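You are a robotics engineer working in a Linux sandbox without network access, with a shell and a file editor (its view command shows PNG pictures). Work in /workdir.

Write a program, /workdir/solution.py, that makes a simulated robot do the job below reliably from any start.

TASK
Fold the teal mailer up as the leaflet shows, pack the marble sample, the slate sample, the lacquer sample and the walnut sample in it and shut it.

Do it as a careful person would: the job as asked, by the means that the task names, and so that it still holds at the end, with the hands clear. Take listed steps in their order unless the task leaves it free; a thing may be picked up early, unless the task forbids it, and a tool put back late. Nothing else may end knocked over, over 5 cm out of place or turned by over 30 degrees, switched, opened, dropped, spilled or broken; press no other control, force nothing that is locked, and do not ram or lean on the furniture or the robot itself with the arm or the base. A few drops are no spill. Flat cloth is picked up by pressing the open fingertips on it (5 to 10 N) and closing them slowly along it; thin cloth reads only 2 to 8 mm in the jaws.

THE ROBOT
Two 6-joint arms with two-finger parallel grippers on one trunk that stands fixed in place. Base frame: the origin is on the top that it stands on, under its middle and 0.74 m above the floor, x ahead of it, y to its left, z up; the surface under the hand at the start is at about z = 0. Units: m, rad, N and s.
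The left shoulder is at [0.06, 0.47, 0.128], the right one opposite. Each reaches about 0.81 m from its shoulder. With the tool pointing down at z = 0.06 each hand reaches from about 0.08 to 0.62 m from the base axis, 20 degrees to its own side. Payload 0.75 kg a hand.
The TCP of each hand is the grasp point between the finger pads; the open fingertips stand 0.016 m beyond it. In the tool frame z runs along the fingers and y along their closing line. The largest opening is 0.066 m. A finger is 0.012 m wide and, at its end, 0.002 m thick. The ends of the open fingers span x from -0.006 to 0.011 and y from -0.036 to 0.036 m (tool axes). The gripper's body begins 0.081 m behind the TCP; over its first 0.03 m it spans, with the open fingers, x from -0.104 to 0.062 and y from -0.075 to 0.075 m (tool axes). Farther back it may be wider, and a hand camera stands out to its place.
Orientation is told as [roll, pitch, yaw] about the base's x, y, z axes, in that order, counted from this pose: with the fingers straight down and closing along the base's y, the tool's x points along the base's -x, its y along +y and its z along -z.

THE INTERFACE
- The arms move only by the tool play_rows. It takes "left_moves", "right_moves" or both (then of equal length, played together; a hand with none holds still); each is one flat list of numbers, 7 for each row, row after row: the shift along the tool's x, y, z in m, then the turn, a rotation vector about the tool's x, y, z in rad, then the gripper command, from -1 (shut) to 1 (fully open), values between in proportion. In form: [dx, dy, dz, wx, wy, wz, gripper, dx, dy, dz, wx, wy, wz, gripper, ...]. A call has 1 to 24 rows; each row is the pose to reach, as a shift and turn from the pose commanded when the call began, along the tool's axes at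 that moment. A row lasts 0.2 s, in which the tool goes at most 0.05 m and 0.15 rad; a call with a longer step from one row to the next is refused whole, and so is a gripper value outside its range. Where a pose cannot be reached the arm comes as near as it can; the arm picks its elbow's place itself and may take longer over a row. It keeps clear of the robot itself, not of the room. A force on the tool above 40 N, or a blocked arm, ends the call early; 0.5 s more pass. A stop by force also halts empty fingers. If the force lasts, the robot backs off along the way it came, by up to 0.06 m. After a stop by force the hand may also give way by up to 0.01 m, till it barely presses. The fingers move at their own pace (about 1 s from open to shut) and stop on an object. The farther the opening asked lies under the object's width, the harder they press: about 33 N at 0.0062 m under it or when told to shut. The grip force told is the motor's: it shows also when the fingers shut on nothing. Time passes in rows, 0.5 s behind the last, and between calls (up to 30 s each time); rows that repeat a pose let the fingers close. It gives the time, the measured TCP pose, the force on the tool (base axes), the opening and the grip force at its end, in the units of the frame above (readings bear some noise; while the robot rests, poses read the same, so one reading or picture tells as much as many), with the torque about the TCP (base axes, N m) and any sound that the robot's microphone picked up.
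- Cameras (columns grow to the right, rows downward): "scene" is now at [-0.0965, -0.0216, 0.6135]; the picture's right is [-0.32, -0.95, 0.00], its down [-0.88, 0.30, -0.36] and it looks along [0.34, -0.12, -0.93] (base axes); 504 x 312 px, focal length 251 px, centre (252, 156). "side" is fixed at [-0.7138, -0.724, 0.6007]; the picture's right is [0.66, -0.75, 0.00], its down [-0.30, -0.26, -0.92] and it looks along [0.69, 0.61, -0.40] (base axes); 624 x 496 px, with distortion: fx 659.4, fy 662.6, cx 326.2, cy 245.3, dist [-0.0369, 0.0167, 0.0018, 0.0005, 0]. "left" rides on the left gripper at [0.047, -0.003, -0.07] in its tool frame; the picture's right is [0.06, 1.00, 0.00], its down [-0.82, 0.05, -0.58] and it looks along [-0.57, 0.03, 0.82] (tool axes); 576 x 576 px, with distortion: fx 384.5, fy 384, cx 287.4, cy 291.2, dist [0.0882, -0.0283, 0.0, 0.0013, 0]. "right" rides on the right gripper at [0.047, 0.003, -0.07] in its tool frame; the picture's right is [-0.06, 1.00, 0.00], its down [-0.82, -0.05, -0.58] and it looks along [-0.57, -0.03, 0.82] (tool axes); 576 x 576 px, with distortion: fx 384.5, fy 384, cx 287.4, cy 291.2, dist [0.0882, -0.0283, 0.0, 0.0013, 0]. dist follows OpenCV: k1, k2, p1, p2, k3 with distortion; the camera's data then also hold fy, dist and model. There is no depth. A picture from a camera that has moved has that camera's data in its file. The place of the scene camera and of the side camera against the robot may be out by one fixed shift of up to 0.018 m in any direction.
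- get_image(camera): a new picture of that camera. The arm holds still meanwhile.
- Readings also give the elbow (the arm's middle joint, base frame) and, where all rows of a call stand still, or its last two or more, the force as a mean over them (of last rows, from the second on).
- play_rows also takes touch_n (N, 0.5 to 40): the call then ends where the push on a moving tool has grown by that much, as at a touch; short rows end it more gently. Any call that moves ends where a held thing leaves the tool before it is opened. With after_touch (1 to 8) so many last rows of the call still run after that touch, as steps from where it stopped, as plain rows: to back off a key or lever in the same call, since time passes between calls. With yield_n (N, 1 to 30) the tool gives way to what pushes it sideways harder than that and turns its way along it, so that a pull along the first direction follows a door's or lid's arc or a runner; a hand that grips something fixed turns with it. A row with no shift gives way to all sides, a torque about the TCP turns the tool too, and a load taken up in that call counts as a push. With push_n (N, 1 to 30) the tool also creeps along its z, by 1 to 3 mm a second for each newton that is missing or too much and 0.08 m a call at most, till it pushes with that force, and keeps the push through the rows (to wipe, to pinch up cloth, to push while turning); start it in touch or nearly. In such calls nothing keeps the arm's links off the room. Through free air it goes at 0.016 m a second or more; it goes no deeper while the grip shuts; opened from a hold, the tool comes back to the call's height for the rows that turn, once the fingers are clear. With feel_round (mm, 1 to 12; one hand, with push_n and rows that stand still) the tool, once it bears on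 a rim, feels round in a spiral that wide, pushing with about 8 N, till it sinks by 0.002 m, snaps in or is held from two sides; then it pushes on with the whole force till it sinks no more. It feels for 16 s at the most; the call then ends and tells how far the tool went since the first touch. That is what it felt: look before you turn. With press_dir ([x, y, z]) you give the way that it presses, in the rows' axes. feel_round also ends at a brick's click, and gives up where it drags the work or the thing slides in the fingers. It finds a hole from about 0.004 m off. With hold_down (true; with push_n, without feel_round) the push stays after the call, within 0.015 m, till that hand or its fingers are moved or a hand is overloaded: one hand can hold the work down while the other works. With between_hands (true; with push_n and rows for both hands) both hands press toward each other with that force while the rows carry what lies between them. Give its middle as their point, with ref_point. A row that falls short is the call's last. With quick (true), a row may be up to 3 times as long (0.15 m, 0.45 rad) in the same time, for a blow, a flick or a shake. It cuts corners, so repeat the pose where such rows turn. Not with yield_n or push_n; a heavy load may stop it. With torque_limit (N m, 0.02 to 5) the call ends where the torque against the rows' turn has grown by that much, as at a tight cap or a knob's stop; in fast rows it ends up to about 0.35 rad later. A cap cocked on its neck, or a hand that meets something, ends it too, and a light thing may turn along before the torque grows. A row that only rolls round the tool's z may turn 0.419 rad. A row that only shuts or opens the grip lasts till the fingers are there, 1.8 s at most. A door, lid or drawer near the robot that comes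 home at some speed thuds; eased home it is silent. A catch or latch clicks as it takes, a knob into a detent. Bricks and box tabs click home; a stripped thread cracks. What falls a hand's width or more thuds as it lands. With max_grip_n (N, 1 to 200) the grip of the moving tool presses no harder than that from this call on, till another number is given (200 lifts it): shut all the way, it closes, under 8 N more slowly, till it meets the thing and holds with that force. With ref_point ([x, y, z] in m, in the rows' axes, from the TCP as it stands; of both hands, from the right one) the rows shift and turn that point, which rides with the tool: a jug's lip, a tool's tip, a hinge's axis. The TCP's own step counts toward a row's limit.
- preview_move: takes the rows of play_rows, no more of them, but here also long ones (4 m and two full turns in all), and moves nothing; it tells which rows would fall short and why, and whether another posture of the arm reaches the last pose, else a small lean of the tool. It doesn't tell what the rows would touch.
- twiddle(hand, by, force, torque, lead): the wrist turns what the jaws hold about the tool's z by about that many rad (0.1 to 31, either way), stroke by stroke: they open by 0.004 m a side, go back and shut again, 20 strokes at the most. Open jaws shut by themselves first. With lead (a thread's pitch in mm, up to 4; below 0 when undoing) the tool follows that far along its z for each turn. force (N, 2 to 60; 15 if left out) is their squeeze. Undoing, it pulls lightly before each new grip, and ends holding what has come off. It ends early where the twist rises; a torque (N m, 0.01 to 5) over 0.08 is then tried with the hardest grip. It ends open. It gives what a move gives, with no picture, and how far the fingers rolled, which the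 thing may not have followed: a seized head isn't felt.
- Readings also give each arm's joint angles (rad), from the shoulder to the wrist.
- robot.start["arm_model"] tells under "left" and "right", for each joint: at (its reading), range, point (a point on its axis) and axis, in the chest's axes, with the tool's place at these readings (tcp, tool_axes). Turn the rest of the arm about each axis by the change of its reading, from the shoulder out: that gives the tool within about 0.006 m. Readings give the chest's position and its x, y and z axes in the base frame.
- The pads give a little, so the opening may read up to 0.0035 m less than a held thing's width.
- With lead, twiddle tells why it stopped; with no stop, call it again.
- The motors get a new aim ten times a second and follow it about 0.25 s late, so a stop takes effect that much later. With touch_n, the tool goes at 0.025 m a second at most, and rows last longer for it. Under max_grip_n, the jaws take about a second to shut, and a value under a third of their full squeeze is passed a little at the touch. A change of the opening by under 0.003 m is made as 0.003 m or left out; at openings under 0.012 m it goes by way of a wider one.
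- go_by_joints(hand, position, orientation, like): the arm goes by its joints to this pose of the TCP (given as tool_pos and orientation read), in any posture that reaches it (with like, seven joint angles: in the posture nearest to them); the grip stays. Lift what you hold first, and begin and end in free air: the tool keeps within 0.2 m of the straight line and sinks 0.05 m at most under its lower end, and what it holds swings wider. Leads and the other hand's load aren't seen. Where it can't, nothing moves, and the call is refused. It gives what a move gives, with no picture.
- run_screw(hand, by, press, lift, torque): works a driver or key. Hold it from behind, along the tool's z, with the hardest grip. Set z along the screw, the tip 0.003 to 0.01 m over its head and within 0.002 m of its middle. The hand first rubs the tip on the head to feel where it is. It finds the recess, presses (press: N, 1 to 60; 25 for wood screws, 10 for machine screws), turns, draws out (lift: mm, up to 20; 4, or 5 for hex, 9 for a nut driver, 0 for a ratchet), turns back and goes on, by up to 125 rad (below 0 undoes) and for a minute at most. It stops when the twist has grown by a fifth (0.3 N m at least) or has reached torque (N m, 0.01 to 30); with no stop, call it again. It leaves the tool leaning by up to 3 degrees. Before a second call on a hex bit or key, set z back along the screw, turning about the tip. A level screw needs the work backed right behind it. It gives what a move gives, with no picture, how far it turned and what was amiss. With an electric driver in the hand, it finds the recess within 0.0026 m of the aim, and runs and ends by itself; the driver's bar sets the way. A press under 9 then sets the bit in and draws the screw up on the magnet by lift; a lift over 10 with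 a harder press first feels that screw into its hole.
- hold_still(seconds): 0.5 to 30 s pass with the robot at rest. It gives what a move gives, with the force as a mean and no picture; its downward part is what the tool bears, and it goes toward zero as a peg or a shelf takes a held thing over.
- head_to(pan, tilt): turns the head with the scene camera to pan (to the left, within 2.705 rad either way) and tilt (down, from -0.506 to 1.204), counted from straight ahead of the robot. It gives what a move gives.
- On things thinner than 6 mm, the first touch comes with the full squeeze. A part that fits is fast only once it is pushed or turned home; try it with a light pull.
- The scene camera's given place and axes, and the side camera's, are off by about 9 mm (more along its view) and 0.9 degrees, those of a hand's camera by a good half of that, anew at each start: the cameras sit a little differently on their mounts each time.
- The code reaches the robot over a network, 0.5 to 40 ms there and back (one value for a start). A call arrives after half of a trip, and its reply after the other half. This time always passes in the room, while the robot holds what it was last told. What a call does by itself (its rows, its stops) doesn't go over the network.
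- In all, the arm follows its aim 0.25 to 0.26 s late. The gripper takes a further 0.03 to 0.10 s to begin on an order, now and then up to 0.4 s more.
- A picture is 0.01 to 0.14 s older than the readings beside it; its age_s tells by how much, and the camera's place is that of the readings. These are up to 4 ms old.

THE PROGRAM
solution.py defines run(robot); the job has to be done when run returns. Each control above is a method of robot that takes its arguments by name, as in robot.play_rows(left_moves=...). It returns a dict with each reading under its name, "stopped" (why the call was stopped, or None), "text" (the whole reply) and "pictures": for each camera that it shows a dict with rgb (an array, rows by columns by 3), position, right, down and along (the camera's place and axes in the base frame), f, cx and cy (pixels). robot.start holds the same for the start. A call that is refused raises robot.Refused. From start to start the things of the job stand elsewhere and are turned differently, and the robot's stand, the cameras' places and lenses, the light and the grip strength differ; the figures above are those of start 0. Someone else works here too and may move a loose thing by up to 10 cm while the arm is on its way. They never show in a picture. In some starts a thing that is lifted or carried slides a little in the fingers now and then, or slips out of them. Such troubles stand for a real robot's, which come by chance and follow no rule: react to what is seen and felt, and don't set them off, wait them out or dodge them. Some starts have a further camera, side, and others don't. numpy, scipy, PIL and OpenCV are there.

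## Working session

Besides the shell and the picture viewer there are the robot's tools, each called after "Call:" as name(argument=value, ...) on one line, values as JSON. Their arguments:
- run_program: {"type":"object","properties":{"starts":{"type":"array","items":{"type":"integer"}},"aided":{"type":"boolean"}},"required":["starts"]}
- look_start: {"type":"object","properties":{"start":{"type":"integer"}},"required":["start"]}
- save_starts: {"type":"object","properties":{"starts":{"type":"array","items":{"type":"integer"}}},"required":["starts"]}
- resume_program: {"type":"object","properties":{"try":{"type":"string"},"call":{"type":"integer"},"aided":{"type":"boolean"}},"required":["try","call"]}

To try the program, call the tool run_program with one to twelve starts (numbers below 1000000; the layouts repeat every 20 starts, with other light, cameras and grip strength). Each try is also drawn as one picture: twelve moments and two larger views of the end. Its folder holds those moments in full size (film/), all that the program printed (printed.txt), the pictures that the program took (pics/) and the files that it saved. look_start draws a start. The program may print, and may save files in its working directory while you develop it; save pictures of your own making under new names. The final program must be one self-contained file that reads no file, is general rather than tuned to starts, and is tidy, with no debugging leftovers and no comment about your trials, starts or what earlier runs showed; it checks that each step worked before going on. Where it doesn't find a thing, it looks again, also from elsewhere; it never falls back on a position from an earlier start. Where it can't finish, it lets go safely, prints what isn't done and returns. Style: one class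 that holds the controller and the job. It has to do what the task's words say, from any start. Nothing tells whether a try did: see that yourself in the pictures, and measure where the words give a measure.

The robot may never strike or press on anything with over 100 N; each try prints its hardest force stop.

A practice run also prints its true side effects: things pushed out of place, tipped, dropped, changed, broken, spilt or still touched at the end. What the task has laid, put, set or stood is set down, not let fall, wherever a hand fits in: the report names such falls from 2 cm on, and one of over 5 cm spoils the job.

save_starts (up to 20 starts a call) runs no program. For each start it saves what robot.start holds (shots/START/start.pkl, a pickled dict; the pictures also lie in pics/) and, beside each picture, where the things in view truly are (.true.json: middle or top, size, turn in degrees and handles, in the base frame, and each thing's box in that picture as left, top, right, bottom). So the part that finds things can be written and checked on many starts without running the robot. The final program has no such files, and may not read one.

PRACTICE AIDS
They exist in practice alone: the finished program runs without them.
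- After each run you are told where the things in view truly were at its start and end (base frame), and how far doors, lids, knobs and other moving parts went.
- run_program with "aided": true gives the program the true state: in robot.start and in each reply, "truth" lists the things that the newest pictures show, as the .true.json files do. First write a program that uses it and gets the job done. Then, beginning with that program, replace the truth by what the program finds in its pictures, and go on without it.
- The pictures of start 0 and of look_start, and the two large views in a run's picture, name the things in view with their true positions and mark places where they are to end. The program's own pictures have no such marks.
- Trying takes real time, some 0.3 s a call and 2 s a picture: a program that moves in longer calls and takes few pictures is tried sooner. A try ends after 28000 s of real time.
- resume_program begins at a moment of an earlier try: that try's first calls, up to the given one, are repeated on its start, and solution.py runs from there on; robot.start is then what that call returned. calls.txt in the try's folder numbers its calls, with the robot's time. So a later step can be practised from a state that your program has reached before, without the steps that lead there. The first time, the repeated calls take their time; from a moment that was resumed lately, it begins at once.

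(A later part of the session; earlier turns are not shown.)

```bash
cd /workdir/dev; cat core1.py
```

```text
import re
from types import SimpleNamespace
import cv2
import numpy as np
from scipy.spatial.transform import Rotation
A = np.array
rad, deg = np.radians, np.degrees
HANDS = ('left', 'right')
JOINTS = [0, 1, 3, 4, 5, 6]
FRICTION = A([.0045, .026, .008, 0., 0., .002])
STIFFNESS = A([95., 265., 200., 25., 45., 10.])
TIP = A([.005, 0., .016])
JAW = .066
X, Y, Z = np.eye(3)

def unit(v): return np.asarray(v, float) / np.linalg.norm(v)
def pose(rotation=np.eye(3), position=(0, 0, 0)):
    T = np.eye(4); T[:3, :3] = rotation; T[:3, 3] = position
    return T
def shift(v): return pose(position=v)
def spin(v): return cv2.Rodrigues(np.asarray(v, float))[0]
def turn(axis, angle, point=(0, 0, 0)):
    R = spin(np.asarray(axis, float) * angle)
    return pose(R, point - R @ point)
def rotvec(R): return Rotation.from_matrix(R[:3, :3]).as_rotvec()
def inv(T): return pose(T[:3, :3].T, -T[:3, :3].T @ T[:3, 3])
def at(T, p): return np.asarray(p, float) @ T[:3, :3].T + T[:3, 3]
def gap(a, b): return np.r_[b[:3, 3] - a[:3, 3], rotvec(b[:3, :3] @ a[:3, :3].T)]
def blend(a, b, t):
    d = gap(a, b) * t
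    return pose(spin(d[3:]) @ a[:3, :3], a[:3, 3] + d[:3])
def tool(point, along, closing, spot=TIP):
    z = unit(along); y = unit(closing - z * (z @ closing))
    R = np.c_[np.cross(y, z), y, z]
    return pose(R, point - R @ spot)
def lean(tilt, heading):
    t, h = rad(tilt), rad(heading)
    return A([np.sin(t) * np.cos(h), np.sin(t) * np.sin(h), -np.cos(t)])
def hand(point, tilt, heading, roll=0, finger=0.):
    along = lean(tilt, heading)
    return tool(point, along, spin(along * rad(roll)) @ lean(tilt + 90, heading), TIP + Y * finger)
def mm(*v): return A(v, float) / 1000
def place(x, y, yaw): return pose(spin(Z * rad(yaw)), (x, y, 0))
def ramp(t, knots):
    knots = A(knots, float)
    return [np.interp(t, knots[:, 0], column) for column in knots.T[1:]]

class Core:
    def __init__(s, robot):
        s.robot, s.last, s.arm = robot, robot.start, {}
        chest = A(robot.start['chest position'])
        for h in HANDS:
            m = (robot.start.get('arm_model') or s.models)[h]
            axis = A(m['axis'])[JOINTS]
            s.arm[h] = SimpleNamespace(zero=A(m['at'])[JOINTS], range=A(m['range'])[JOINTS], point=A(m['point'])[JOINTS] + chest,
                axis=axis / np.linalg.norm(axis, axis=1)[:, None], home=pose(Rotation.from_matrix(A(m['tool_axes']).T).as_matrix(), m['tcp'] + chest),
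                offset=np.zeros(6), mount=np.eye(4), slack=np.zeros(6), trim=np.zeros(6), lags=[], load=np.zeros(3), opening=s.last[h + '_grip_width'])
            s.resync(h)
    def fk(s, h, q):
        a = s.arm[h]; T = np.eye(4); P = np.empty((6, 3)); W = np.empty((6, 3))
        for i in range(6):
            P[i], W[i] = at(T, a.point[i]), T[:3, :3] @ a.axis[i]
            T = T @ turn(a.axis[i], q[i] - a.zero[i], a.point[i])
        T = T @ a.home
        return T, np.r_[np.cross(W, T[:3, 3] - P).T, W.T]
    def ik(s, h, goal, q):
        w = A([1, 1, 1, .2, .2, .2]); lo, hi = s.arm[h].range.T
        for _ in range(40):
            T, J = s.fk(h, q); e = gap(T, goal) * w; J = J * w[:, None]
            if e @ e < 1e-9: break
            d = J.T @ np.linalg.solve(J @ J.T + 5e-5 * np.eye(6), e)
            q = np.clip(q + d * min(1, .4 / max(abs(d).max(), 1e-9)), lo, hi)
        return q, np.sqrt(e @ e)
    def read(s, h):
        return pose(Rotation.from_euler('xyz', s.last[h + '_orientation']).as_matrix() @ np.diag([-1., 1, -1]), s.last[h + '_tool_pos'])
    def joints(s, h): return s.ik(h, s.read(h), A(s.last[h + '_joint angles'])[JOINTS])[0]
    def where(s, h): return s.fk(h, s.joints(h) + s.arm[h].offset)[0]
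    def resync(s, h):
        a = s.arm[h]; a.aim = s.read(h); a.q = s.joints(h); a.goal = s.where(h); a.slack = np.zeros(6); a.trim = np.zeros(6); a.load = np.zeros(3)
    def line(s, h, goal, opening=None, start=None, step=.035, load=None):
        a = s.arm[h]; start = a.goal if start is None else start; d = gap(start, goal)
        n = max(1, int(np.ceil(max(np.linalg.norm(d[:3]) / step, np.linalg.norm(d[3:]) / min(.11, step * 8)))))
        return [(blend(start, goal, k / n), opening, load) for k in range(1, n + 1)]
    def aims(s, h, path):
        a = s.arm[h]; out = []
        for T, opening, load in path:
            q, miss = s.ik(h, T, a.q + a.offset)
            s.miss = max(getattr(s, 'miss', 0), miss)
            a.load = a.load if load is None else A(load, float)
            a.opening = a.opening if opening is None else opening
            J = s.fk(h, q)[1]; strain = J[:3].T @ a.load / STIFFNESS
            q = q - a.offset
            a.trim *= np.exp(-abs(q - a.q) / .03)
            a.slack = np.clip(a.slack + (q - a.q) / .004, -1, 1); a.q, a.goal = q, T
            a.drag = FRICTION * a.slack
            a.drag[1] *= max(.15, np.hypot(*(at(T, -.2 * Z) - a.point[1])[:2]) - .05)
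            weight = A([w * (np.exp(-((q - p) ** 2) @ [1, 6, 3, 3, 2, .3] / .8) + .02) for p, w, _ in a.lags]).reshape(-1, 6)
            bias = (weight * A([r for _, _, r in a.lags]).reshape(-1, 6)).sum(0) / (weight.sum(0) + .3)
            a.lead = a.drag + bias + a.trim + strain
            out.append((s.fk(h, q + a.lead)[0], a.opening))
        return out
    def play(s, **paths):
        n = max(map(len, paths.values()))
        aims = {h: [(s.arm[h].aim, None)] + s.aims(h, p + p[-1:] * (n - len(p))) for h, p in paths.items()}
        rows = {h: [] for h in aims}
        for k in range(n):
            d = A([gap(p[k][0], p[k + 1][0]) for p in aims.values()])
            m = 1 + int(max(np.linalg.norm(d[:, :3], axis=1).max() / .048, np.linalg.norm(d[:, 3:], axis=1).max() / .145))
            for h, p in aims.items(): rows[h] += [(blend(p[k][0], p[k + 1][0], j / m), p[k + 1][1]) for j in range(1, m + 1)]
        for i in range(0, len(rows[h]), 24):
            moves = {}
            for h in rows:
                back = inv(s.arm[h].aim); moves[h + '_moves'] = flat = []
                for T, opening in rows[h][i:i + 24]:
                    D = back @ T; flat += [*D[:3, 3].tolist(), *rotvec(D).tolist(), float(np.clip(2 * opening / JAW - 1, -1, 1))]
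                s.arm[h].aim = T
            s.last = s.robot.play_rows(**moves); s.called()
            notes = [l for l in s.last['text'].split('\n') if 'short' in l or 'stopped' in l or l.split(':')[0] not in s.last and not l.startswith(('stops so far', 'head'))]
            if s.miss > .002: print('   ik miss', round(s.miss, 3)); s.miss = 0
            if notes: print('   TEXT', ' | '.join(notes)[:500])
            if s.last['stopped'] or 'short' in s.last['text']:
                for h in (HANDS if s.last['stopped'] else rows): s.resync(h)
                return False
        return True
    def called(s): pass
    def learn(s, h, before):
        a = s.arm[h]; q = s.joints(h); lag = a.q + a.lead - q - a.drag
        moved = (abs(q - before) > .004) & ((q - before) * a.slack > 0) | (FRICTION == 0)
        if abs(lag).max() < .06: a.lags = a.lags[-60:] + [(q, moved * 1., lag)]
    def settle(s, h, tolerance=.0012, tries=3):
        a = s.arm[h]
        for k in range(tries):
            if np.linalg.norm(gap(s.where(h), a.goal)[:3]) < tolerance: return
            e = a.q - s.joints(h); back = (e * a.slack < 0) & (abs(e) > .002) & (FRICTION > 0)
            a.slack = np.where(back, np.sign(e), a.slack)
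            a.trim = np.where(back, 0, a.trim + np.where((e * a.slack > 0) | (FRICTION == 0), .8 * e, 0))
            s.play(**{h: [(a.goal, None, None)]})
    def insist(s, h, tolerance=.0012, tries=3):
        a = s.arm[h]
        for _ in range(tries):
            if np.linalg.norm(gap(s.where(h), a.goal)[:3]) < tolerance: return
            a.trim += .9 * (a.q - s.joints(h))
            s.play(**{h: [(a.goal, None, None)]})
    def go(s, h, goal, opening=None, step=.035, exact=False, load=None, hold=0):
        p = s.line(h, goal, opening, step=step, load=load); before = s.joints(h)
        ok = s.play(**{h: p + p[-1:] * hold})
        if ok and exact is not None and not s.arm[h].load.any(): s.learn(h, before)
        if ok and exact: s.settle(h)
        return ok
    def posture(s, h, goal):
        shoulder = s.arm[h].point[0]; wrist = at(goal, -.2 * Z) - shoulder
        waist = np.arctan2(wrist[1], wrist[0]) * s.arm[h].axis[0][2]
        found = [s.ik(h, goal, A([waist, .2, 1.9, 0, 1., roll])) for roll in (0, -2, 2)]
        return min(found, key=lambda f: f[1] * 1e3 + abs(f[0][3]) + (f[0][4] < 0))[0]
    def swing(s, h, goal, opening=None):
        a = s.arm[h]; start, end = a.q + a.offset, s.posture(h, goal)
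        n = 1 + int(max(abs(end - start) * [12, 12, 10, 7, 7, 6]))
        return s.play(**{h: [(s.fk(h, start + (end - start) * k / n)[0], opening, (0, 0, 0)) for k in range(1, n + 1)]})
    def wait(s, seconds):
        while seconds > 0:
            s.last = s.robot.hold_still(seconds=min(seconds, 30)); seconds -= 30; s.called()
```

```bash
cd /workdir/dev; cat model1.py aid1.py job2.py; cat ../lg.sh; cat mk.sh dry.sh; cat exp38.py
```

```text
CARD = .003
SIDE = {'left': 1, 'right': -1}

def panels():
    both = lambda half: half + [(u, -v) for u, v in half[::-1]]
    table = {
        'base': (None, (0, 0), Y, both([(61.5, 98.3), (-61.3, 98.3)])),
        'front wall': ('base', (-61.3, 0), Y, both([(-61.3, 95), (-124, 95), (-124, 11), (-117, 8), (-113, 2)])),
        'back wall': ('base', (61.5, 0), -Y, both([(124.6, 95), (61.5, 95)])),
        'lid': ('back wall', (124.6, 0), -Y, both([(244.1, 87), (124.6, 87)])),
        'tuck flap': ('lid', (244.1, 0), -Y, both([(302, 65), (299.5, 74), (293, 80.5), (284, 83), (244.1, 83)]))}
    ear = [(122, 95), (120.5, 129), (107, 152), (64.5, 152), (64.5, 95)]
    for side, k in SIDE.items():
        for name, parent, v, outline in (
                ('front ear', 'front wall', 95, [(-u, v) for u, v in ear[::-1]]),
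                ('back ear', 'back wall', 95, ear),
                ('lid wing', 'lid', 87, [(238, 87), (220, 141), (177, 141), (160, 131), (147, 120), (136, 108), (128, 95), (127, 87)]),
                ('outer wall', 'base', 98.3, [(62, 98.3), (62, 161.3), (-62, 161.3), (-62, 98.3)]),
                ('wall top', side + ' outer wall', 161.3, [(60, 161.3), (60, 168.1), (-60, 168.1), (-60, 161.3)]),
                ('inner wall', side + ' wall top', 168.1, [(59, 168.1), (56, 226), (-56, 226), (-59, 168.1)])):
            table[side + ' ' + name] = (parent, (0, k * v), k * X, [(u, k * v) for u, v in outline[::k]])
    return {name: SimpleNamespace(parent=parent, hinge=A([u, v, 1.5]) / 1000, axis=axis, outline=A(outline) / 1000)
            for name, (parent, (u, v), axis, outline) in table.items()}

PANELS = panels()

def unfold(place, angles):
    frames = {'base': place}
    for name, p in PANELS.items():
        if p.parent: frames[name] = frames[p.parent] @ turn(p.axis, rad(angles.get(name, 0.)), p.hinge)
    return frames

def sides(outline, count=20):
    hull = cv2.convexHull(np.float32(outline))[:, 0].astype(float); edge = np.roll(hull, -1, 0) - hull
    normal = edge[:, ::-1] * (1, -1) / np.linalg.norm(edge, axis=1)[:, None]
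    return np.resize(np.c_[normal, -(normal * hull).sum(1)], (count, 3))

BORDERS = A([sides(p.outline) for p in PANELS.values()])

def balls(opening):
    fingers = [(4, k * (opening * 500 + y), z, r) for k in (1, -1) for y, z, r in ((1, 10, 7), (4, -6, 12), (8, -25, 18), (12, -48, 25))]
    rail = [(0, y, -80, 23) for y in range(-60, 61, 20)]
    return A(fingers + rail + [(44, 0, -72, 22), (-100, 0, -118, 42), (-62, 0, -120, 35)] + [(0, 0, z, 44) for z in (-120, -155, -190)]) / 1000

def to_segment(points, a, b):
    t = np.clip((points - a) @ (b - a) / ((b - a) @ (b - a)), 0, 1)
    return np.linalg.norm(points - a - t[:, None] * (b - a), axis=1)
import builtins, pickle, os
np.set_printoptions(precision=4,suppress=True,linewidth=200)
_log=open('log.txt','w'); _rec=open('rec.pkl','wb')
def print(*a): builtins.print(*a,file=_log,flush=True)
CAL={0:{'left':[5.79,-1.42,2.98,-26.11,4.34,28.68],'right':[4.56,2.76,-5.64,-19.31,18.48,-22.24]}}
class Aid(Core):
    def __init__(s,robot,resume=None):
        s.n=0; s.T={t['name']:t for t in robot.start.get('truth',[])}
        if resume:
            d=pickle.load(open('/workdir/runs/%s/state_%s.pkl'%resume,'rb')); s.__dict__.update(d); s.robot=robot
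        else:
            Core.__init__(s,robot)
            for h in HANDS: s.arm[h].offset=A(CAL[0][h])/1000; s.resync(h)
    def called(s):
        s.n+=1
        for l in s.last['text'].split('\n'):
            if re.search('sound|click|heard|thud',l) and l is not getattr(s,'heard',0) and (l,s.last['time_s'])!=getattr(s,'heard',0): print('   SOUND',s.last['time_s'],l[:150]); s.heard=(l,s.last['time_s'])
        for h in HANDS:
            a=s.arm[h]; pickle.dump((s.n,h,s.joints(h),a.q,a.slack,a.load,getattr(a,'lead',0),s.last[h+'_wrist_force'],s.last[h+'_moment']),_rec); _rec.flush()
    def mark(s,name):
        s.wait(0.5)
        d={k:v for k,v in s.__dict__.items() if k!='robot'}; d['last']={k:v for k,v in s.last.items() if k!='pictures'}
        pickle.dump(d,open('state_%s.pkl'%name,'wb')); print('MARK',name,'call',s.n,'t',s.last['time_s'])
    def show(s,h,tag=''):
        T=s.where(h); e=gap(s.arm[h].goal,T)
        print(tag,h[0],'tip',at(inv(s.B),at(T,TIP))*1000//.1/10,'err',(e[:3]*1000).round(1),deg(e[3:]).round(1),'F',s.last[h+'_wrist_force'],'w',s.last[h+'_grip_width'],'q',s.arm[h].q.round(2))
    def tr(s,tag='',cams=('scene',)):
        T={}
        for c in cams:
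            r=s.robot.get_image(camera=c); s.called()
            for t in r['truth']: T[t['name']]=t
        s.T.update(T); s.ang={n[12:]:t['now'] for n,t in s.T.items() if 'now' in t and 'mailer' in n}
        m=s.T['teal mailer']
        if 'teal mailer' in T:
            s.B=pose(spin(Z*rad(m['yaw']+90)),[*m['centre'][:2],0])
            F=unfold(np.eye(4),s.ang); P=[((0,0),m['centre'])]
            for n,p in PANELS.items():
                t=T.get('teal mailer '+n)
                if t and n not in('base',) and 'ear' not in n and 'wing' not in n and (p.parent=='base' or 'teal mailer '+p.parent in T and abs(s.ang.get(p.parent,0))<1): P.append((at(F[n],p.hinge)[:2],t['pivot']))
            a=A([complex(*p[0]) for p in P]); b=A([complex(*p[1][:2]) for p in P])
            r=((b-b.mean())*np.conj(a-a.mean())).sum()+.001*np.exp(1j*rad(m['yaw']+90)); r/=abs(r); o=b.mean()-r*a.mean()
            s.B=pose(spin(Z*np.angle(r)),[o.real,o.imag,0])
        print('TR',tag,'t',s.last['time_s'],m['centre'] if 'teal mailer' in T else '?',round(deg(rotvec(s.B)[2]),1),'tilt',m.get('tilt'),{''.join(w[:2] if w in('wall','wing') else w[0] for w in n[12:].split()):t['now'] for n,t in T.items() if 'now' in t and 'mailer' in n and abs(t['now'])>0.5})
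    def head(s,pan,tilt):
        s.last=s.robot.head_to(pan=pan,tilt=tilt); s.called()
    def press(s,h,goal,force):
        """down onto a surface at goal, then bear on it"""
        s.go(h,shift(Z*.012)@goal,exact=True)
        s.go(h,shift(-Z*.001)@goal,step=.005,load=[0,0,-6]); s.show(h,'touch')
        z=s.where(h)[2,3]-goal[2,3]
        s.go(h,shift(Z*z)@goal,load=[0,0,-force],hold=1); s.show(h,'press')
        return z
CREASE = 2.4
WIDE = .06
def touching(point, normal, tilt, heading, roll, opening=0.):
    T = hand(point, tilt, heading, roll); n = -T[:3, :3].T @ normal
    return T @ shift(-A([.006 * np.tanh(3 * n[0]), (opening / 2 + .002) * np.tanh(3 * n[1]), 0]))
class Job(Aid):
    def look(s, tag='', cams=('scene',)): s.tr(tag, cams)
    def body(s, h, q, opening):
        a = s.arm[h]; T = s.fk(h, q)[0]; parts = balls(opening)
        elbow = at(turn(a.axis[0], q[0] - a.zero[0], a.point[0]) @ turn(a.axis[1], q[1] - a.zero[1], a.point[1]), a.point[2])
        return np.r_[at(T, parts[:, :3]), np.linspace(at(T, -.2 * Z), elbow, 8)], np.r_[parts[:, 3], [.04] * 8]
    def surroundings(s, h):
        frames = A([inv(F) for F in unfold(s.B, s.ang).values()]); o = HANDS[h == 'left']
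        others, sizes = s.body(o, s.arm[o].q + s.arm[o].offset, s.arm[o].opening); foot = s.arm[h].point[0]
        def room(q, opening):
            P, r = s.body(h, q, opening); x, y, z = P.T
            local = P @ frames[:, :3, :3].transpose(0, 2, 1) + frames[:, None, :3, 3]
            outside = (local[:, :, :2] @ BORDERS[:, :, :2].transpose(0, 2, 1) + BORDERS[:, None, :, 2]).max(2).clip(0)
            own = np.hypot(x - foot[0], y - foot[1]); own[-6:] = 1
            distances = [np.hypot(outside, local[:, :, 2] - CARD / 2).min(0), z - .06 * (abs(y - .2) > .32), to_segment(P, 0 * Z, A([-.1, 0, .6])) - .05,
                         np.maximum(.39 + .35 * z - x, np.maximum(z - .27, abs(y - .13) - .33)), np.maximum(own - .07, z - .16),
                         (np.linalg.norm(P[:, None] - others, axis=2) - sizes).min(1) - .01]
            return min((np.min(distances, 0) - r).min(), (2.75 - q[2]) * .2, (q[4] - .05) * .2)
        return room
    def travel(s, h, goal, opening=0., retreat=.04 * Z, approach=.04 * Z):
        a = s.arm[h]; s.go(h, shift(retreat) @ a.goal, load=(0, 0, 0), exact=None)
        start, end = a.q + a.offset, s.posture(h, shift(approach) @ goal); room = s.surroundings(h); width = max(opening, a.opening)
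        pace = A([12, 12, 10, 7, 7, 6]); lo, hi = a.range.T; ends = [min(room(q, width), .03) for q in (start, end)]
        def route(vias):
            knots = [start, *np.clip(vias, lo + .1, hi - .1), end]
            return np.concatenate([np.linspace(p, q, 2 + int(max(abs(q - p) * pace)))[1:] for p, q in zip(knots, knots[1:])])
        def cost(vias):
            path = route(vias); k = np.arange(1, len(path) + 1) * .008
            wanted = np.minimum(np.minimum(ends[0] + k, ends[1] + k[::-1] - .008), .03)
            return (np.maximum(wanted - [room(q, width) for q in path], 0) ** 2).sum() * 1e4 + .01 * len(path)
        best = np.linspace(start, end, 4)[1:3]; least = cost(best); chance = np.random.default_rng(0)
        for trial in range(250):
            if least < .01 * len(route(best)) + .15: break
            vias = best + chance.normal(size=(chance.integers(1, 3), 6)) * (.25, .25, .25, .4, .3, .6) * chance.random()
            if (value := cost(vias)) < least: best, least = vias, value
        print('route', h, 'cost %.2f trials %d rows %d ends' % (least, trial, len(route(best))), A(ends).round(3))
        return s.play(**{h: [(s.fk(h, q)[0], opening, (0, 0, 0)) for q in route(best)]})
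    def bear(s, h, goal, force):
        s.go(h, shift(Z * .012) @ goal, exact=True)
        s.go(h, shift(-Z * .001) @ goal, step=.005, load=(0, 0, -6))
        z = s.where(h)[2, 3] - goal[2, 3]
        s.lean_on(h, force)
        return z
    def lean_on(s, h, force):
        a = s.arm[h]; a.q = s.joints(h); a.goal = s.where(h); a.trim = np.zeros(6); load = min(force, 6)
        a.slack = -np.tanh(s.fk(h, a.q + a.offset)[1][2] / .02)
        while True:
            s.play(**{h: [(a.goal, None, (0, 0, -load))]}); felt = np.linalg.norm(s.last[h + '_wrist_force'])
            if load >= force or felt > 29: break
            load = min(force, load + 6, load + (33 - felt) / 1.3)
        s.show(h, 'lean %.0f' % load)
    def hold(s, h, u, v, tilt, heading, force=15, roll=-90, opening=WIDE, travel=True, **way):
        goal = s.B @ touching(mm(u, v, 3), Z, tilt, heading, roll, opening)
        if travel: s.travel(h, goal, opening, **way)
        s.bear(h, goal, force)
    def slide(s, target, hands=HANDS, force=8, tries=3):
        before = {h: s.arm[h].load.copy() for h in hands}
        for _ in range(tries):
            if len(hands) == 1: target = pose(s.B[:3, :3], target[:3, 3])
            d = gap(s.B, target)
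            if np.linalg.norm(d[:2]) < .009 and abs(d[5]) < .06: break
            end = blend(s.B, target, 1.2); paths = {}
            n = 2 + int(max(np.linalg.norm(d[:3]) / .012, abs(d[5]) / .05))
            for h in hands:
                G = inv(s.B) @ shift(gap(s.arm[h].goal, s.where(h))[:3] * (1, 1, 0)) @ s.arm[h].goal
                way = at(end @ G, TIP) - at(s.B @ G, TIP); way /= max(np.linalg.norm(way), .01)
                paths[h] = [(blend(s.B, end, k / n) @ G, None, force * (.6 * way - Z)) for k in range(1, n + 1)] + [(end @ G, None, -force * Z)]
            s.play(**paths); s.look('slid')
            for h in hands: s.show(h, 'slid')
        for h in hands: s.lean_on(h, -before[h][2])
    def pry(s, h, name, edge, tilt, heading, roll, push, top, travel=True):
        p = PANELS[name]; inward = np.cross(p.axis, Z); radius = (p.hinge - edge) @ inward + .003 * ('inner' in name); R = s.B[:3, :3]
        P = lambda point: s.B @ hand(point, tilt, heading, roll, -(JAW / 2 + .001) * np.cos(rad(roll)))
        start = P(edge - inward * .012)
        if travel: s.travel(h, start, JAW)
        z = s.bear(h, start, 5)
        s.go(h, P(edge + Z * z), step=.005, load=R @ (push * inward - 5 * Z)); s.show(h, 'slid')
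        rows = []
        for t in rad(np.arange(0, top + 1, 2.)):
            out, up = -inward * np.cos(t) + Z * np.sin(t), inward * np.sin(t) + Z * np.cos(t)
            rows.append((P(edge + Z * z + (inward + out) * radius), None, R @ (-push * out + .2 * push * up * min(1, 3 * t))))
        s.play(**{h: rows}); s.show(h, 'pried'); s.look('pried', ('scene', h))
        s.go(h, shift(R @ (-inward * .025)) @ s.arm[h].goal, load=(0, 0, 0), exact=None)
        return z
    def ear_grip(s, B, wall, ear, slant, finger=0.):
        F = unfold(B, {'back wall': wall, 'right back ear': ear})['right back ear']
        return F @ tool(mm(104, -113, 1.5), A([-np.sin(rad(slant)), np.cos(rad(slant)), 0]), Z, TIP + Y * finger)
    def raise_back_wall(s):
        s.go('left', s.arm['left'].goal, load=(0, 0, -15))
        s.pry('right', 'right back ear', mm(92, -152, 0), 49, 112, 0, 5, 52); s.look('off', ('scene', 'right'))
        if s.ang['right back ear'] < 10: return
        w = JAW; P = lambda v: s.B @ hand(mm(104, v, 4), 47, 112, 0, -w / 2 - .001)
        s.go('right', P(-170), w, exact=True); s.go('right', P(-122), step=.008)
        s.go('right', s.ear_grip(s.B, 0, 52, 15, -w / 2 - .002), step=.008)
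        s.play(right=[(s.ear_grip(s.B, 0, 52, 15, -k * (w / 2 + .002)), w * k, None) for k in (.85, .7, .55, .4, .25, .1, 0, 0, 0)]); s.show('right', 'grip')
        s.mark('gripped')
        s.turn_by_ear()
    def swing_wall(s, first, last, rest, way, end=None, force=None):
        left, right = [], []; start = s.B; end = start if end is None else end; holder = inv(start) @ s.arm['left'].goal
        drag = gap(start, end)[:3]; drag /= max(np.linalg.norm(drag), .02)
        n = 3 + int(max(abs(last - first) / 5, np.linalg.norm(gap(start, end)[:3]) / .01))
        for k in np.linspace(0, 1, n):
            t = first + (last - first) * k; B = blend(start, end, k); F = unfold(B, {'back wall': t})['back wall']
            left.append((B @ holder, None, force and force * (.6 * drag * (k < 1) - Z)))
            push = CREASE * .19 * rad(np.clip(t - rest, 0, .43 * t + 6)) / .052 * np.interp(t, [125, 150], [1, 1.3])
            right.append((s.ear_grip(B, t, *ramp(t, way)), None, push * (F[:3, 2] - .5 * F[:3, 0]) + 2 * drag * (k < 1)))
        s.play(right=right, **({'left': left} if force else {})); s.B = end; s.show('right', 'swung %d' % last)
    def turn_by_ear(s):
        s.swing_wall(0, 90, 0, [(0, 52, 15), (15, 46, 20), (30, 34, 26), (45, 16, 33), (60, 0, 37), (75, -12, 40), (90, -20, 42)]); s.look('90', ('scene', 'right'))
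        way = [(50, 3, 35), (90, -20, 42), (141, -26, 46), (158, -41, 42)]
        s.swing_wall(90, 52, 50, way)
        s.swing_wall(52, 52, 50, way, place(.205, .205, 0), 7); s.look('carried')
        s.hold('left', -108, -50, 44, 0, 12, 180, 0); s.look('held'); s.mark('held')
        s.overfold()
    def overfold(s):
        way = [(50, 3, 35), (90, -20, 42), (141, -26, 46), (158, -41, 42)]
        s.swing_wall(52, 156, 50, way); s.look('157', ('scene', 'right'))
        s.wait(9); s.show('right'); s.show('left'); s.look('dwelt', ('scene', 'right'))
        s.swing_wall(156, 92, 95, [(90, -15, 40), (157, -41, 42)]); s.look('back')
        s.play(right=[(s.ear_grip(s.B, 91, e, 38), None, (0, 0, 0)) for e in (-10, 0, 10, 20, 30, 38, 38, 38, 30, 20, 14)]); s.look('ear')
        s.go('right', s.arm['right'].goal, .03, hold=2); s.look('open', ('scene', 'right'))
        s.go('right', s.arm['right'].goal @ shift(-Z * .05)); s.go('right', shift(-Y * .05) @ s.arm['right'].goal, 0); s.look('released', ('scene', 'right'))
    def pusher(s, name, spot, knots, angle):
        F = unfold(np.eye(4), {**s.ang, name: angle})[name]
        local = at(F, mm(*spot, 0)); local[2] = max(local[2], .006)
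        return s.B @ touching(local, -F[:3, 2], *ramp(angle, knots))
    def crease(s, h, name, spot, knots, start, target, top):
        p = PANELS[name]; radius = abs((p.hinge - mm(*spot, 0)) @ np.cross(p.axis, Z)); length = np.ptp(p.outline @ p.axis[:2])
        for attempt in range(3):
            rest = s.ang[name]
            def row(t, bend):
                normal = unfold(s.B, {**s.ang, name: t})[name][:3, 2]
                return s.pusher(name, spot, knots, t), None, normal * CREASE * length * rad(np.clip(bend, 0, .42 * t + 5)) / radius
            for part in np.array_split(np.linspace(start, top, 2 + int((top - start) / 6)), 5):
                s.play(**{h: [row(t, t - rest) for t in part]}); s.show(h, 'swept %.0f' % part[-1]); s.look()
            s.insist(h); s.wait(5); s.insist(h); s.wait(4); s.show(h, 'dwelt'); s.look('at %.0f' % top, ('scene', h))
            start = .63 * top - 22
            s.play(**{h: [row(t, t - start - 18) for t in np.linspace(top, start, 10)]}); s.look('rest ' + name, ('scene', h))
            if s.ang[name] > target - 3 or s.ang[name] < target - 25 or s.arm[HANDS[h == 'left']].load[2] == 0: return
            top += (target - s.ang[name]) / .63
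    def front_wall(s):
        s.slide(place(.25, .21, 0), ['left'])
        s.hold('right', 5, -112, 42, 85, 22, 0, 0, approach=mm(0, -40, 40)); s.look('held')
        s.pry('left', 'front wall', mm(-124, -72, 0), 54, -6, 180, 9, 50); s.look('front off', ('scene', 'left'))
        if s.ang['front wall'] < 5: return
        knots = [(0, 45, -6, 180), (100, 45, -6, 180), (146, 32, -6, 180), (160, 28, -6, 180)]; spot = (-113, -72)
        s.go('left', shift(s.B[:3, :3] @ mm(-22, 0, 0)) @ s.pusher('front wall', spot, knots, 5), 0, exact=True)
        s.crease('left', 'front wall', spot, knots, 5, 85, 145)
        s.go('left', shift(s.B[:3, :3] @ mm(-30, 0, 50)) @ s.arm['left'].goal)
    EARS = {'right back ear': [(-25, 49, 44, 44), (120, 22, 30, 88)], 'right front ear': [(-25, 14, 69, 41), (120, 22, 64, 62)],
            'left back ear': [(-25, 46, -75, 42), (120, 42, -71, 77)], 'left front ear': [(-25, 2, -16, 63), (120, 2, -25, 65)]}
    def fold_ear(s, h, end):
        name = '%s %s ear' % (h, end); k = SIDE[h]; knots = s.EARS[name]; R = s.B[:3, :3]
        spot = (92 if end == 'back' else -92, k * 136); start = s.ang[name] - 25
        goal = s.pusher(name, spot, knots, start)
        s.travel(h, goal, 0, R @ mm(0, k * 25, 35), R @ mm(0, k * 45, 20))
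        s.go(h, shift(R @ mm(0, k * 30, 0)) @ goal); s.go(h, goal, exact=True)
        s.crease(h, name, spot, knots, start, 66, 118)
    def roller(s, h, outer, total, reach, tilt, forward):
        k = SIDE[h]; way = lambda t: A([0, k * np.cos(rad(t)), np.sin(rad(t))]); hinge = mm(0, k * 98.3, 1.5)
        top = np.interp(total, [25, 50, 155, 180], [0, 8, 26, 65]); normal = way(outer + total + 90)
        point = hinge + .063 * way(outer) + .0068 * way(outer + top) + reach / 1000 * way(outer + total) - .0015 * normal - .02 * X
        point -= normal * (58 - reach) / 1000 * np.tan(rad(max(0, 110 - tilt - outer - total)))
        closing = lean(tilt + 90, -90 * k); face = way(outer - 90)
        opening = min(JAW, max(point[2] - .016, 0) / max(closing[2], .01))
        if outer > 80: opening = min(opening, ((point - hinge) @ face - .002) / (closing @ face))
        along = lean(tilt, -90 * k) * np.cos(rad(forward)) + X * np.sin(rad(forward))
        moment = lambda t: CREASE * .122 * rad(min(t, .43 * t + 6))
        push = normal * moment(total - top) / 3 / (reach / 1000)
        if outer > 80: push = push - k * Y * max(moment(outer) - k * np.cross(point - hinge, push)[0], 0) / .045 * np.interp(total, [130, 170], [1, .5])
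        return s.B @ tool(point, along, closing, TIP + Y * opening / 2), opening, s.B[:3, :3] @ push
    def side_wall(s, h):
        k = SIDE[h]; R = s.B[:3, :3]
        way = A([(0, 25, 46, 44, 0), (0, 48, 46, 45, 0), (20, 60, 44, 45, 0), (51, 70, 42, 45, 8), (80, 78, 40, 40, 14), (90, 92, 40, 28, 20),
                 (90, 125, 40, 12, 24), (90, 160, 38, 4, 25), (90, 180, 38, 2, 25)], float)
        first, opening, _ = s.roller(h, *way[0])
        s.go(h, shift(R @ mm(0, k * 28, 0)) @ first, opening, exact=True); s.go(h, first, step=.008); s.show(h); s.look('under', ('scene', h))
        for a, b in zip(way, way[1:]):
            ok = s.play(**{h: [s.roller(h, *(a + (b - a) * t)) for t in np.linspace(0, 1, 7)[1:]]}); s.show(h, str(b)); s.look('', ('scene', h))
            if not ok: return
        s.go(h, s.arm[h].goal, 0, hold=4, load=(0, 0, 0)); s.show(h, 'pinched'); s.look('pinched', ('scene', h))
#!/bin/sh
sed "s/'lfe': [-0-9.]*,\? \?//; s/'lbe': [-0-9.]*,\? \?//; s/, 0.002\]/]/; s/tilt 0 //; s/'//g; s/  */ /g; s/ q \[.*//" /workdir/runs/$1_start${2:-0}/log.txt | grep -v "^route" | cut -c1-150
#!/bin/sh
cd /workdir/dev; cat core1.py model1.py aid1.py job2.py "$@" > ../solution.py
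#!/bin/sh
./mk.sh $1; ALL=1 python3 fake.py 2>&1 | python3 -c "
import sys,re
last=None
for l in sys.stdin:
    l=l.rstrip()
    if l.startswith('CLEAR'):
        head=' '.join(l.split()[2:3]); its=[m for m in re.findall(r'[lr](?:arm)?[:/][^=]*=-?\d+',l.split(head,1)[1]) if not re.match('[lr]:f[+-]/',m) or int(m.split('=')[1])<-4]
        if not its: continue
        l=head+' '+' '.join(its)
    if l!=last: print(l[:170])
    last=l
" | head -${2:-40}
def run(robot):
    s=Job(robot,('033_start0','pried')); s.look('start'); s.lean_on('left',16)
    s.side_wall('right'); s.mark('pinched')
    s.go('right',s.arm['right'].goal,.03,hold=2); s.look('let go',('scene','right'))
FAKE={'start':{'B':(.272,.189,3.5),'back wall':73,'front wall':75,'right back ear':69,'right front ear':73,'right inner wall':25}}
```

View /workdir/start0/pics/000_side.png

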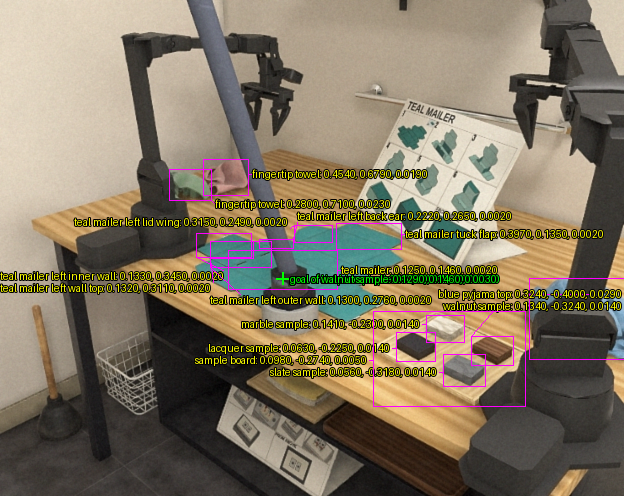

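```bash
cd /workdir; ls runs/039_start0 runs/039_start0/pics | head -60; ./lg.sh 039; cat dev/fake.py; cat dev/plan.py
```

```text
runs/039_start0:
calls.txt
film
film.png
log.txt
pics
printed.txt
rec.pkl
solution.py
state_pinched.pkl

runs/039_start0/pics:
267_scene.json
267_scene.png
276_scene.json
276_scene.png
277_right.json
277_right.png
279_scene.json
279_scene.png
280_right.json
280_right.png
282_scene.json
282_scene.png
283_right.json
283_right.png
285_scene.json
285_scene.png
286_right.json
286_right.png
288_scene.json
288_scene.png
289_right.json
289_right.png
291_scene.json
291_scene.png
292_right.json
292_right.png
294_scene.json
294_scene.png
295_right.json
295_right.png
297_scene.json
297_scene.png
298_right.json
298_right.png
300_scene.json
300_scene.png
301_right.json
301_right.png
303_scene.json
303_scene.png
304_right.json
304_right.png
307_scene.json
307_scene.png
308_right.json
308_right.png
TR start t 284.7 [0.272, 0.189] 3.5 {fwa: 74.8, riwa: 25.4, rfe: 73.0, bwa: 72.9, rbe: 68.7}
lean 16 l tip [-15.3 44.6 4.9] err [-0.2 0.3 0. ] [ 0. -0.5 -0.4] F [1.4, -3.2, 15.3] w 0.0
 r tip [ -16.4 -223.9 7.3] err [ 4.1 -8.7 -2.6] [-0.5 -0. -0.5] F [-5.5, -19.2, 5.9] w 0.0
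TR under t 291.6 [0.272, 0.191] 4.0 {riwa: 18.9, rwat: -1.1, fwa: 74.8, bwa: 72.9, rfe: 73.0, rbe: 68.7}
[ 0. 48. 46. 45. 0.] r tip [ -10.9 -213.6 25.5] err [ 9. -1.8 1. ] [ 0.1 0. -1.3] F [2.7, -1.2, -2.3] w 0.0237
TR t 293.3 [0.274, 0.194] 5.0 {riwa: 40.2, rwat: 5.2, fwa: 74.8, bwa: 72.9, rowa: 1.2, rfe: 73.0, rbe: 68.7, }
[20. 60. 44. 45. 0.] r tip [ -16.9 -196.9 45.9] err [ 3.2 -0.8 -0.3] [ 0.2 0.2 -0.5] F [0.2, -2.4, -2.7] w 0.0657
TR t 295.1 [0.274, 0.194] 5.0 {riwa: 54.5, rwat: 11.2, fwa: 74.8, rowa: 17.2, bwa: 72.9, rfe: 73.0}
[51. 70. 42. 45. 8.] r tip [ -17.6 -145.3 71.9] err [ 2.5 -1. 2. ] [ 0.1 0.2 -0.3] F [-1.1, -6.4, 0.9] w 0.066
TR t 296.8 [0.274, 0.194] 5.0 {riwa: 58.7, rwat: 11.9, rowa: 48.8, fwa: 74.7, rfe: 74.0, rbe: 71.3, bwa: 71.1, }
[80. 78. 40. 40. 14.] r tip [-17.2 -98. 65.8] err [ 2.9 -0. 0.4] [-0.1 -0. -0.2] F [-2.2, -7.1, 1.9] w 0.066
TR t 298.7 [0.274, 0.194] 5.0 {rwat: 12.5, riwa: 69.5, rowa: 75.0, rfe: 84.6, rbe: 83.6, fwa: 74.5, bwa: 70.5, }
[90. 92. 40. 28. 20.] r tip [-18.3 -75.4 61.6] err [1.4 3. 2. ] [ 0.8 -0.2 -0.1] F [-0.6, -10.5, 3.9] w 0.0495
TR t 300.4 [0.274, 0.194] 5.1 {rwat: 10.6, riwa: 70.9, rfe: 105.5, rowa: 94.2, rbe: 102.3, fwa: 74.6, bwa: 70.6, }
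[ 90. 125. 40. 12. 24.] r tip [-18.6 -75.7 53.3] err [0.9 5.3 8.2] [ 1.6 -0. -0.3] F [-1.4, -13.2, 8.6] w 0.0399
TR t 302.3 [0.274, 0.194] 5.0 {rwat: 12.5, riwa: 91.1, rfe: 114.3, rowa: 96.1, rbe: 108.0, fwa: 74.5, bwa: 70.7, }
[ 90. 160. 38. 4. 25.] r tip [-18.4 -78.1 55.6] err [ 0.3 11.3 21.2] [ 3.3 -0.9 0.1] F [-2.0, -7.5, 14.9] w 0.036
TR t 304.5 [0.274, 0.194] 5.0 {rwat: 2.1, riwa: 104.7, rfe: 106.2, rowa: 94.2, rbe: 101.7, fwa: 73.7, bwa: 70.1}
[ 90. 180. 38. 2. 25.] r tip [-18.6 -80.9 55.8] err [-0.3 13.5 26.5] [ 4. -1.4 0.2] F [-0.2, 4.8, 16.8] w 0.0345
TR t 306.3 [0.274, 0.194] 5.0 {rwat: -1.0, riwa: 111.3, rfe: 98.7, rowa: 92.0, rbe: 94.9, fwa: 73.5, bwa: 69.9}
pinched r tip [-18.5 -84.5 55.1] err [ 0.1 10.2 25.8] [ 2.9 -1.6 0.4] F [-1.7, -2.7, 18.3] w 0.03
TR pinched t 308.1 [0.274, 0.194] 5.0 {rwat: 1.8, riwa: 115.0, rfe: 92.7, rowa: 90.4, rbe: 90.0, fwa: 73.9, bwa: 70.1}
MARK pinched call 267 t 309.1
TR let go t 310.7 [0.274, 0.194] 5.0 {rwat: 10.1, riwa: 110.1, rfe: 89.7, rowa: 89.8, rbe: 89.5, fwa: 74.1, bwa: 70.6}
import pickle,numpy as np,sys,os
sys.path.insert(0,'/workdir/dev')
from scipy.spatial.transform import Rotation
import plan
os.makedirs('/tmp/fk',exist_ok=True); src=open('/workdir/solution.py').read(); os.chdir('/tmp/fk')
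M={}; exec(compile(src,'solution.py','exec'),M)
J=M['Job']; cur={}
def tr(s,tag='',cams=()):
    cur['s']=s
    if not hasattr(s,'B'): s.B=plan.place(.125,.146,-2.4); s.ang={n:0. for n in plan.PANELS if n!='base'}
    e=M.get('FAKE',{}).get(tag,{}); e=e.pop(0) if isinstance(e,list) else e; s.ang.update({k:v for k,v in e.items() if k!='B'})
    if 'B' in e: s.B=plan.place(*e['B'])
J.tr=tr; J.show=lambda *a,**k:None
class Fake:
    class Refused(Exception): pass
    def __init__(s):
        s.start=pickle.load(open('/workdir/shots/0/start.pkl','rb'))
        s.c=M['Core'](s); s.st=dict(s.start); s.st['text']='time_s: 0'; s.T={h:s.c.read(h) for h in M['HANDS']}; s.q={h:s.c.joints(h) for h in M['HANDS']}; s.w={h:.066 for h in s.T}; s.ready=False
    def head_to(s,**k): return dict(s.st)
    def hold_still(s,seconds): s.st['time_s']+=seconds; return dict(s.st)
    def play_rows(s,**k):
        f=sys._getframe(1); j=f.f_locals['s']; names=[]
        while f and f.f_code.co_name!='run': names.append('%s:%d'%(f.f_code.co_name,f.f_lineno) if f.f_back.f_code.co_name=='run' else f.f_code.co_name); f=f.f_back
        if not s.ready and 'prev' in cur: s.T=cur['prev']; s.q={h:s.c.ik(h,s.T[h],cur['q'][h])[0] for h in s.T}
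        s.ready=True
        T0=dict(s.T); R={h:np.reshape(k[h+'_moves'],(-1,7)) for h in s.T if h+'_moves' in k}; worst={}
        for i in range(len(next(iter(R.values())))):
            for h in R:
                r=R[h][i]; s.T[h]=T0[h]@M['pose'](M['spin'](r[3:6]),r[:3]); s.q[h],e=s.c.ik(h,s.T[h],s.q[h]); s.w[h]=(r[6]+1)*.033
                if e>.003: worst['fakeik']=-e*1000
            if i%2==0 and ('travel' in names or 'swing' in names or os.environ.get('ALL')):
                H={h:(s.c.fk(h,s.q[h]+j.arm[h].offset-j.arm[h].lead*1)[0] if hasattr(j.arm[h],'lead') else s.T[h],s.w[h]) for h in s.T}
                for d,w in plan.check(j.B,j.ang,H,seeds=s.q)[0]:
                    if w[0] in ''.join(h[0] for h in R) or 'hand' in w: worst[w]=min(worst.get(w,99),d)
        bad=sorted((d,w) for w,d in worst.items() if d<6)
        if bad: M['print']('CLEAR',f.f_lineno,'<'.join(names[1:]),plan.fmt(bad,4))
        for h in R:
            q=s.q[h]-j.arm[h].lead*(1 if j.arm[h].load.any() else .9); T=s.c.fk(h,q)[0]
            s.st[h+'_tool_pos']=list(T[:3,3]); s.st[h+'_orientation']=Rotation.from_matrix(T[:3,:3]@np.diag([-1.,1,-1])).as_euler('xyz')
            s.st[h+'_joint angles']=np.insert(q,2,0); s.st[h+"_wrist_force"]=[0,0,0]; s.st[h+"_grip_width"]=max(s.w[h],.0018)
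        s.st['time_s']+=.5+.2*len(R[h])
        return dict(s.st)
init=J.__init__
def init2(s,robot,resume=None):
    init(s,robot,resume); s.robot=robot
    if resume:
        cur['prev']={h:s.arm[h].aim for h in s.arm}; cur['q']={h:s.arm[h].q for h in s.arm}; robot.st.update(s.last)
J.__init__=init2
F=Fake(); M['run'](F); print(open('log.txt').read(),'time',F.st['time_s'])
import pickle,numpy as np,cv2
from scipy.spatial import ConvexHull
exec(open('/workdir/dev/core1.py').read()+open('/workdir/dev/model1.py').read())
np.set_printoptions(precision=2,suppress=True,linewidth=200)
class _R: start=pickle.load(open('/workdir/shots/0/start.pkl','rb'))
C=Core(_R)
def box(x,y,z): return A([[a,b,c] for a in x for b in y for c in z])
def hand_parts(w):
    P={}
    for k,n in((1,'f+'),(-1,'f-')):
        P[n]=np.r_[box((-.001,.011),(k*w/2,k*(w/2+.002)),(.016,)),box((-.026,.030),(k*(w/2+.002),k*(w/2+.024)),(-.046,)),box((-.02,.02),(k*(w/2+.003),k*(w/2+.022)),(-.069,))]
    P['rail']=box((-.02,.02),(-.075,.075),(-.092,-.069))
    P['cube']=box((.02,.06),(-.011,.011),(-.085,-.06))
    P['body']=box((-.035,.035),(-.035,.035),(-.225,-.089))
    P['d405']=np.r_[box((-.125,-.06),(-.03,.03),(-.145,-.1)),box((-.104,),(-.03,.03),(-.083,)),box((-.03,),(-.02,.02),(-.13,-.11))]
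    return P
_H={}
def hulls(w):
    w=round(w,3)
    if w not in _H:
        _H[w]={}
        for n,p in hand_parts(w).items():
            h=ConvexHull(p); e=np.unique(h.equations.round(5),axis=0)
            E={tuple(sorted((s[i],s[j]))) for s in h.simplices for i,j in((0,1),(1,2),(0,2))}
            pts=np.concatenate([np.linspace(p[a],p[b],2+int(np.linalg.norm(p[a]-p[b])/.02)) for a,b in E])
            _H[w][n]=(e,pts,p,h.simplices)
    return _H[w]
def cloud(outline):
    o=(outline*1000).astype(np.float32); g=np.mgrid[o[:,0].min():o[:,0].max():7,o[:,1].min():o[:,1].max():7].reshape(2,-1).T
    g=A([p for p in g if cv2.pointPolygonTest(o,(float(p[0]),float(p[1])),False)>0]).reshape(-1,2)
    e=np.concatenate([np.linspace(a,b,2+int(np.linalg.norm(a-b)/4)) for a,b in zip(o,np.roll(o,1,0))])
    g=np.r_[g,e]/1000; return np.c_[g,np.full(len(g),.0015)]
CLOUD={n:cloud(p.outline) for n,p in PANELS.items()}
def segd(P,a,b):
    t=np.clip((P-a)@(b-a)/((b-a)@(b-a)),0,1); return np.linalg.norm(P-a-t[:,None]*(b-a),axis=1)
def env(P,keep=0):
    d={'mast':segd(P,A([0,0,0.]),A([-.10,0,.6])).min()-.03-keep,'foot':np.maximum(np.hypot(P[:,0],P[:,1])-.05,P[:,2]-.06).min(),
       'leaf':np.maximum(np.maximum((.39+.35*P[:,2]-P[:,0])*.94,P[:,2]-.27),np.maximum(P[:,1]-.46,-.2-P[:,1])).min()}
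    for y in(.47,-.47):
        r=np.hypot(P[:,0]-.06,P[:,1]-y); d['base%d'%np.sign(y)]=np.minimum(np.maximum(r-.11,P[:,2]-.03),np.maximum(r-.075,P[:,2]-.16)).min()
    return d
def check(B,ang,hands,skip=(),seeds={}):
    """hands: {h:(T,w)}; returns list of (clearance mm, what), joints"""
    F=unfold(B,ang); out=[]; W={}; Q={}
    cl={n:at(F[n],c) for n,c in CLOUD.items()}
    for h,(T,w) in hands.items():
        H=hulls(w); Ti=inv(T); loc={n:at(Ti,c) for n,c in cl.items()}
        seed=seeds.get(h)
        if seed is None:
            sh=C.arm[h].point[0]; best=None
            az=np.arctan2(*(at(T,-.2*Z)-sh)[1::-1])*C.arm[h].axis[0][2]
            for r in(-2,0,2):
                q,e=C.ik(h,T,A([az,.2,1.9,0,1.,r])); k=e*1e3+abs(q[3])+(q[4]<0)*.5
                if best is None or k<best[0]: best=k,q
            seed=best[1]
        q,e=C.ik(h,T,seed); Q[h]=q
        if e>.001: out.append((-e*1000,h[0]+':ik'))
        lim=np.minimum(q-C.arm[h].range[:,0],C.arm[h].range[:,1]-q); out.append((lim.min()*100,h[0]+':lim%d'%lim.argmin()))
        out.append(((2.7-q[2])*100,h[0]+':fold')); out.append(((.606-np.linalg.norm(at(T,-.2*Z)-C.arm[h].point[1]))*1000,h[0]+':reach'))
        W[h]=np.concatenate([at(T,v[1]) for v in H.values()])
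        for pn,(e,pts,_,_) in H.items():
            P=at(T,pts)
            if pn[0]=='f': P=P[pts[:,2]<.002]
            out.append((P[:,2].min()*1000,f'{h[0]}:{pn}/table'))
            for n,L in loc.items():
                if pn[0]=='f':
                    if (h,n) in skip or n=='base': continue
                    L=L[np.linalg.norm(L-TIP,axis=1)>.008]
                out.append((((L@e[:,:3].T+e[:,3]).max(1).min()-.0015)*1000,f'{h[0]}:{pn}/{n}'))
        out+=[(v*1000,f'{h[0]}/{n}') for n,v in env(W[h],.035).items()]
        a=C.arm[h]; T2=np.eye(4)
        for i in range(2): T2=T2@turn(a.axis[i],q[i]-a.zero[i],a.point[i])
        el=at(T2,a.point[2]); wr=at(T,-.2*Z); W[h+'arm']=(el,wr); arm=np.linspace(el,wr,12)
        out+=[(v*1000-35,f'{h[0]}arm/{n}') for n,v in env(arm,.025).items() if n!='base%d'%SIDE[h]]
        out+=[(segd(c,el,wr).min()*1000-35,f'{h[0]}arm/{n}') for n,c in cl.items() if n in('lid','tuck flap') or 'wing' in n]
        out.append((segd(W[h],a.point[1],el).min()*1000-35,h[0]+'/upper'))
    if len(hands)==2:
        for h,o in(HANDS,HANDS[::-1]):
            L=at(inv(hands[h][0]),W[o])
            out+=[((L@e[:,:3].T+e[:,3]).max(1).min()*1000-15,f'{h[0]}:{pn}/hand') for pn,(e,*_) in hulls(hands[h][1]).items()]
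            out.append((segd(W[o],*W[h+'arm']).min()*1000-50,h[0]+'arm/hand'))
    return sorted(out),Q
def boxenv(B,ang):
    F=unfold(B,ang); o=[]
    for n,c in CLOUD.items():
        P=at(F[n],c)
        o+=[(v*1000,f'{n}/{k}') for k,v in env(P).items() if k=='leaf' or P[:,2].max()>.008]
    return sorted(o)
def fmt(o,n=4): return ' '.join('%s=%.0f'%(w,d) for d,w in o[:n])
def place(x,y,yaw): return pose(spin(Z*rad(yaw)),(x,y,0))
def draw(B,ang,hands,views=((200,35),(270,10),(180,89))):
    F=unfold(B,ang); polys=[]
    for n,p in PANELS.items(): polys.append((at(F[n],np.c_[p.outline,0*p.outline[:,0]+.0015]),(150,150,20)))
    for h,(T,w) in hands.items():
        for pn,(e,pts,p,S) in hulls(w).items(): polys+=[(at(T,p[s]),(70,70,200) if h=='left' else (70,160,70)) for s in S]
    ims=[]
    for az,el in views:
        d=-A([np.cos(rad(el))*np.cos(rad(az)),np.cos(rad(el))*np.sin(rad(az)),np.sin(rad(el))]); r=unit(np.cross(d,Z)); dn=np.cross(d,r); c=B[:3,3]+Z*.08
        im=np.full((330,400,3),255,np.uint8)
        for P,col in sorted(polys,key=lambda x:-(x[0].mean(0)@d)+(x[0][:,2].max()<.004)*-1):
            n=np.cross(P[1]-P[0],P[2]-P[0]); k=.6+.4*abs(n@unit([.3,.5,.8]))/(np.linalg.norm(n)+1e-12)
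            px=(np.c_[(P-c)@r,(P-c)@dn]*620+[200,165]).astype(np.int32); cv2.fillPoly(im,[px],[int(v*k) for v in col])
            if len(P)>3: cv2.polylines(im,[px],True,(0,0,0))
        ims.append(im)
    return np.hstack(ims)
def grab(p,tilt,heading,roll=0,spot=TIP):
    """roll 0: closing line in the tilt plane with +y up; 90: camera cube below"""
    z=lean(tilt,heading); up=lean(tilt+90,heading); T=tool(A(p)/1000,z,up,spot); return turn(z,rad(roll),A(p)/1000)@T
def on(name,ang,u,v,z=0): return at(unfold(np.eye(4),ang)[name],A([u,v,1.5+z])/1000)*1000
def run(tag,B,steps,skip=(),n=3):
    print(tag); seeds={}
    for label,ang,hands in steps:
        o,Q=check(B,ang,{h:(B@T,w) for h,(T,w) in hands.items()},skip=skip,seeds=seeds); seeds=Q
        print('  ',label,*[h[0]+str(q.round(1)) for h,q in Q.items()],fmt(o,n),'|',fmt(boxenv(B,ang),1))
def score(B,steps,skip,cap=30):
    seeds={}; tot=0; worst=(999,'')
    for label,ang,hands in steps:
        o,Q=check(B,ang,{h:(B@T,w) for h,(T,w) in hands.items()},skip=skip,seeds=seeds)
        o=[x for x in o if not(x[1][2:4] in('f+','f-') and x[1].endswith('table'))]
        for h,q in Q.items():
            o.append(((abs(q[4])-.2)*150,h[0]+':sing'))
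            if h in seeds: o.append(((1.6-abs(q-seeds[h]).max())*50,h[0]+':jump'))
        seeds=Q; o.sort(); worst=min(worst,(o[0][0],o[0][1]+'@'+str(label))); tot+=sum(np.exp(-np.clip(d,-60,99)/8) for d,w in o[:6])
    return np.log(tot),worst
def search(f,x0s,sig,lo,hi,n=150,rs=0):
    g=np.random.default_rng(rs); res=[]
    c=sorted([(f(A(x,float)),i,A(x,float)) for i,x in enumerate(x0s)])[:2]
    for best,_,x in c:
        k=1.
        for i in range(n):
            y=np.clip(x+g.normal(size=len(x))*sig*k*(g.random(len(x))<.6),lo,hi); r=f(y)
            if r[0]<best[0]: best,x,k=r,y,min(1.5,k*1.3)
            else: k=max(.2,k*.95)
        res.append((round(best[0],2),x.round(0).tolist(),round(best[1][0]),best[1][1]))
    return res
```

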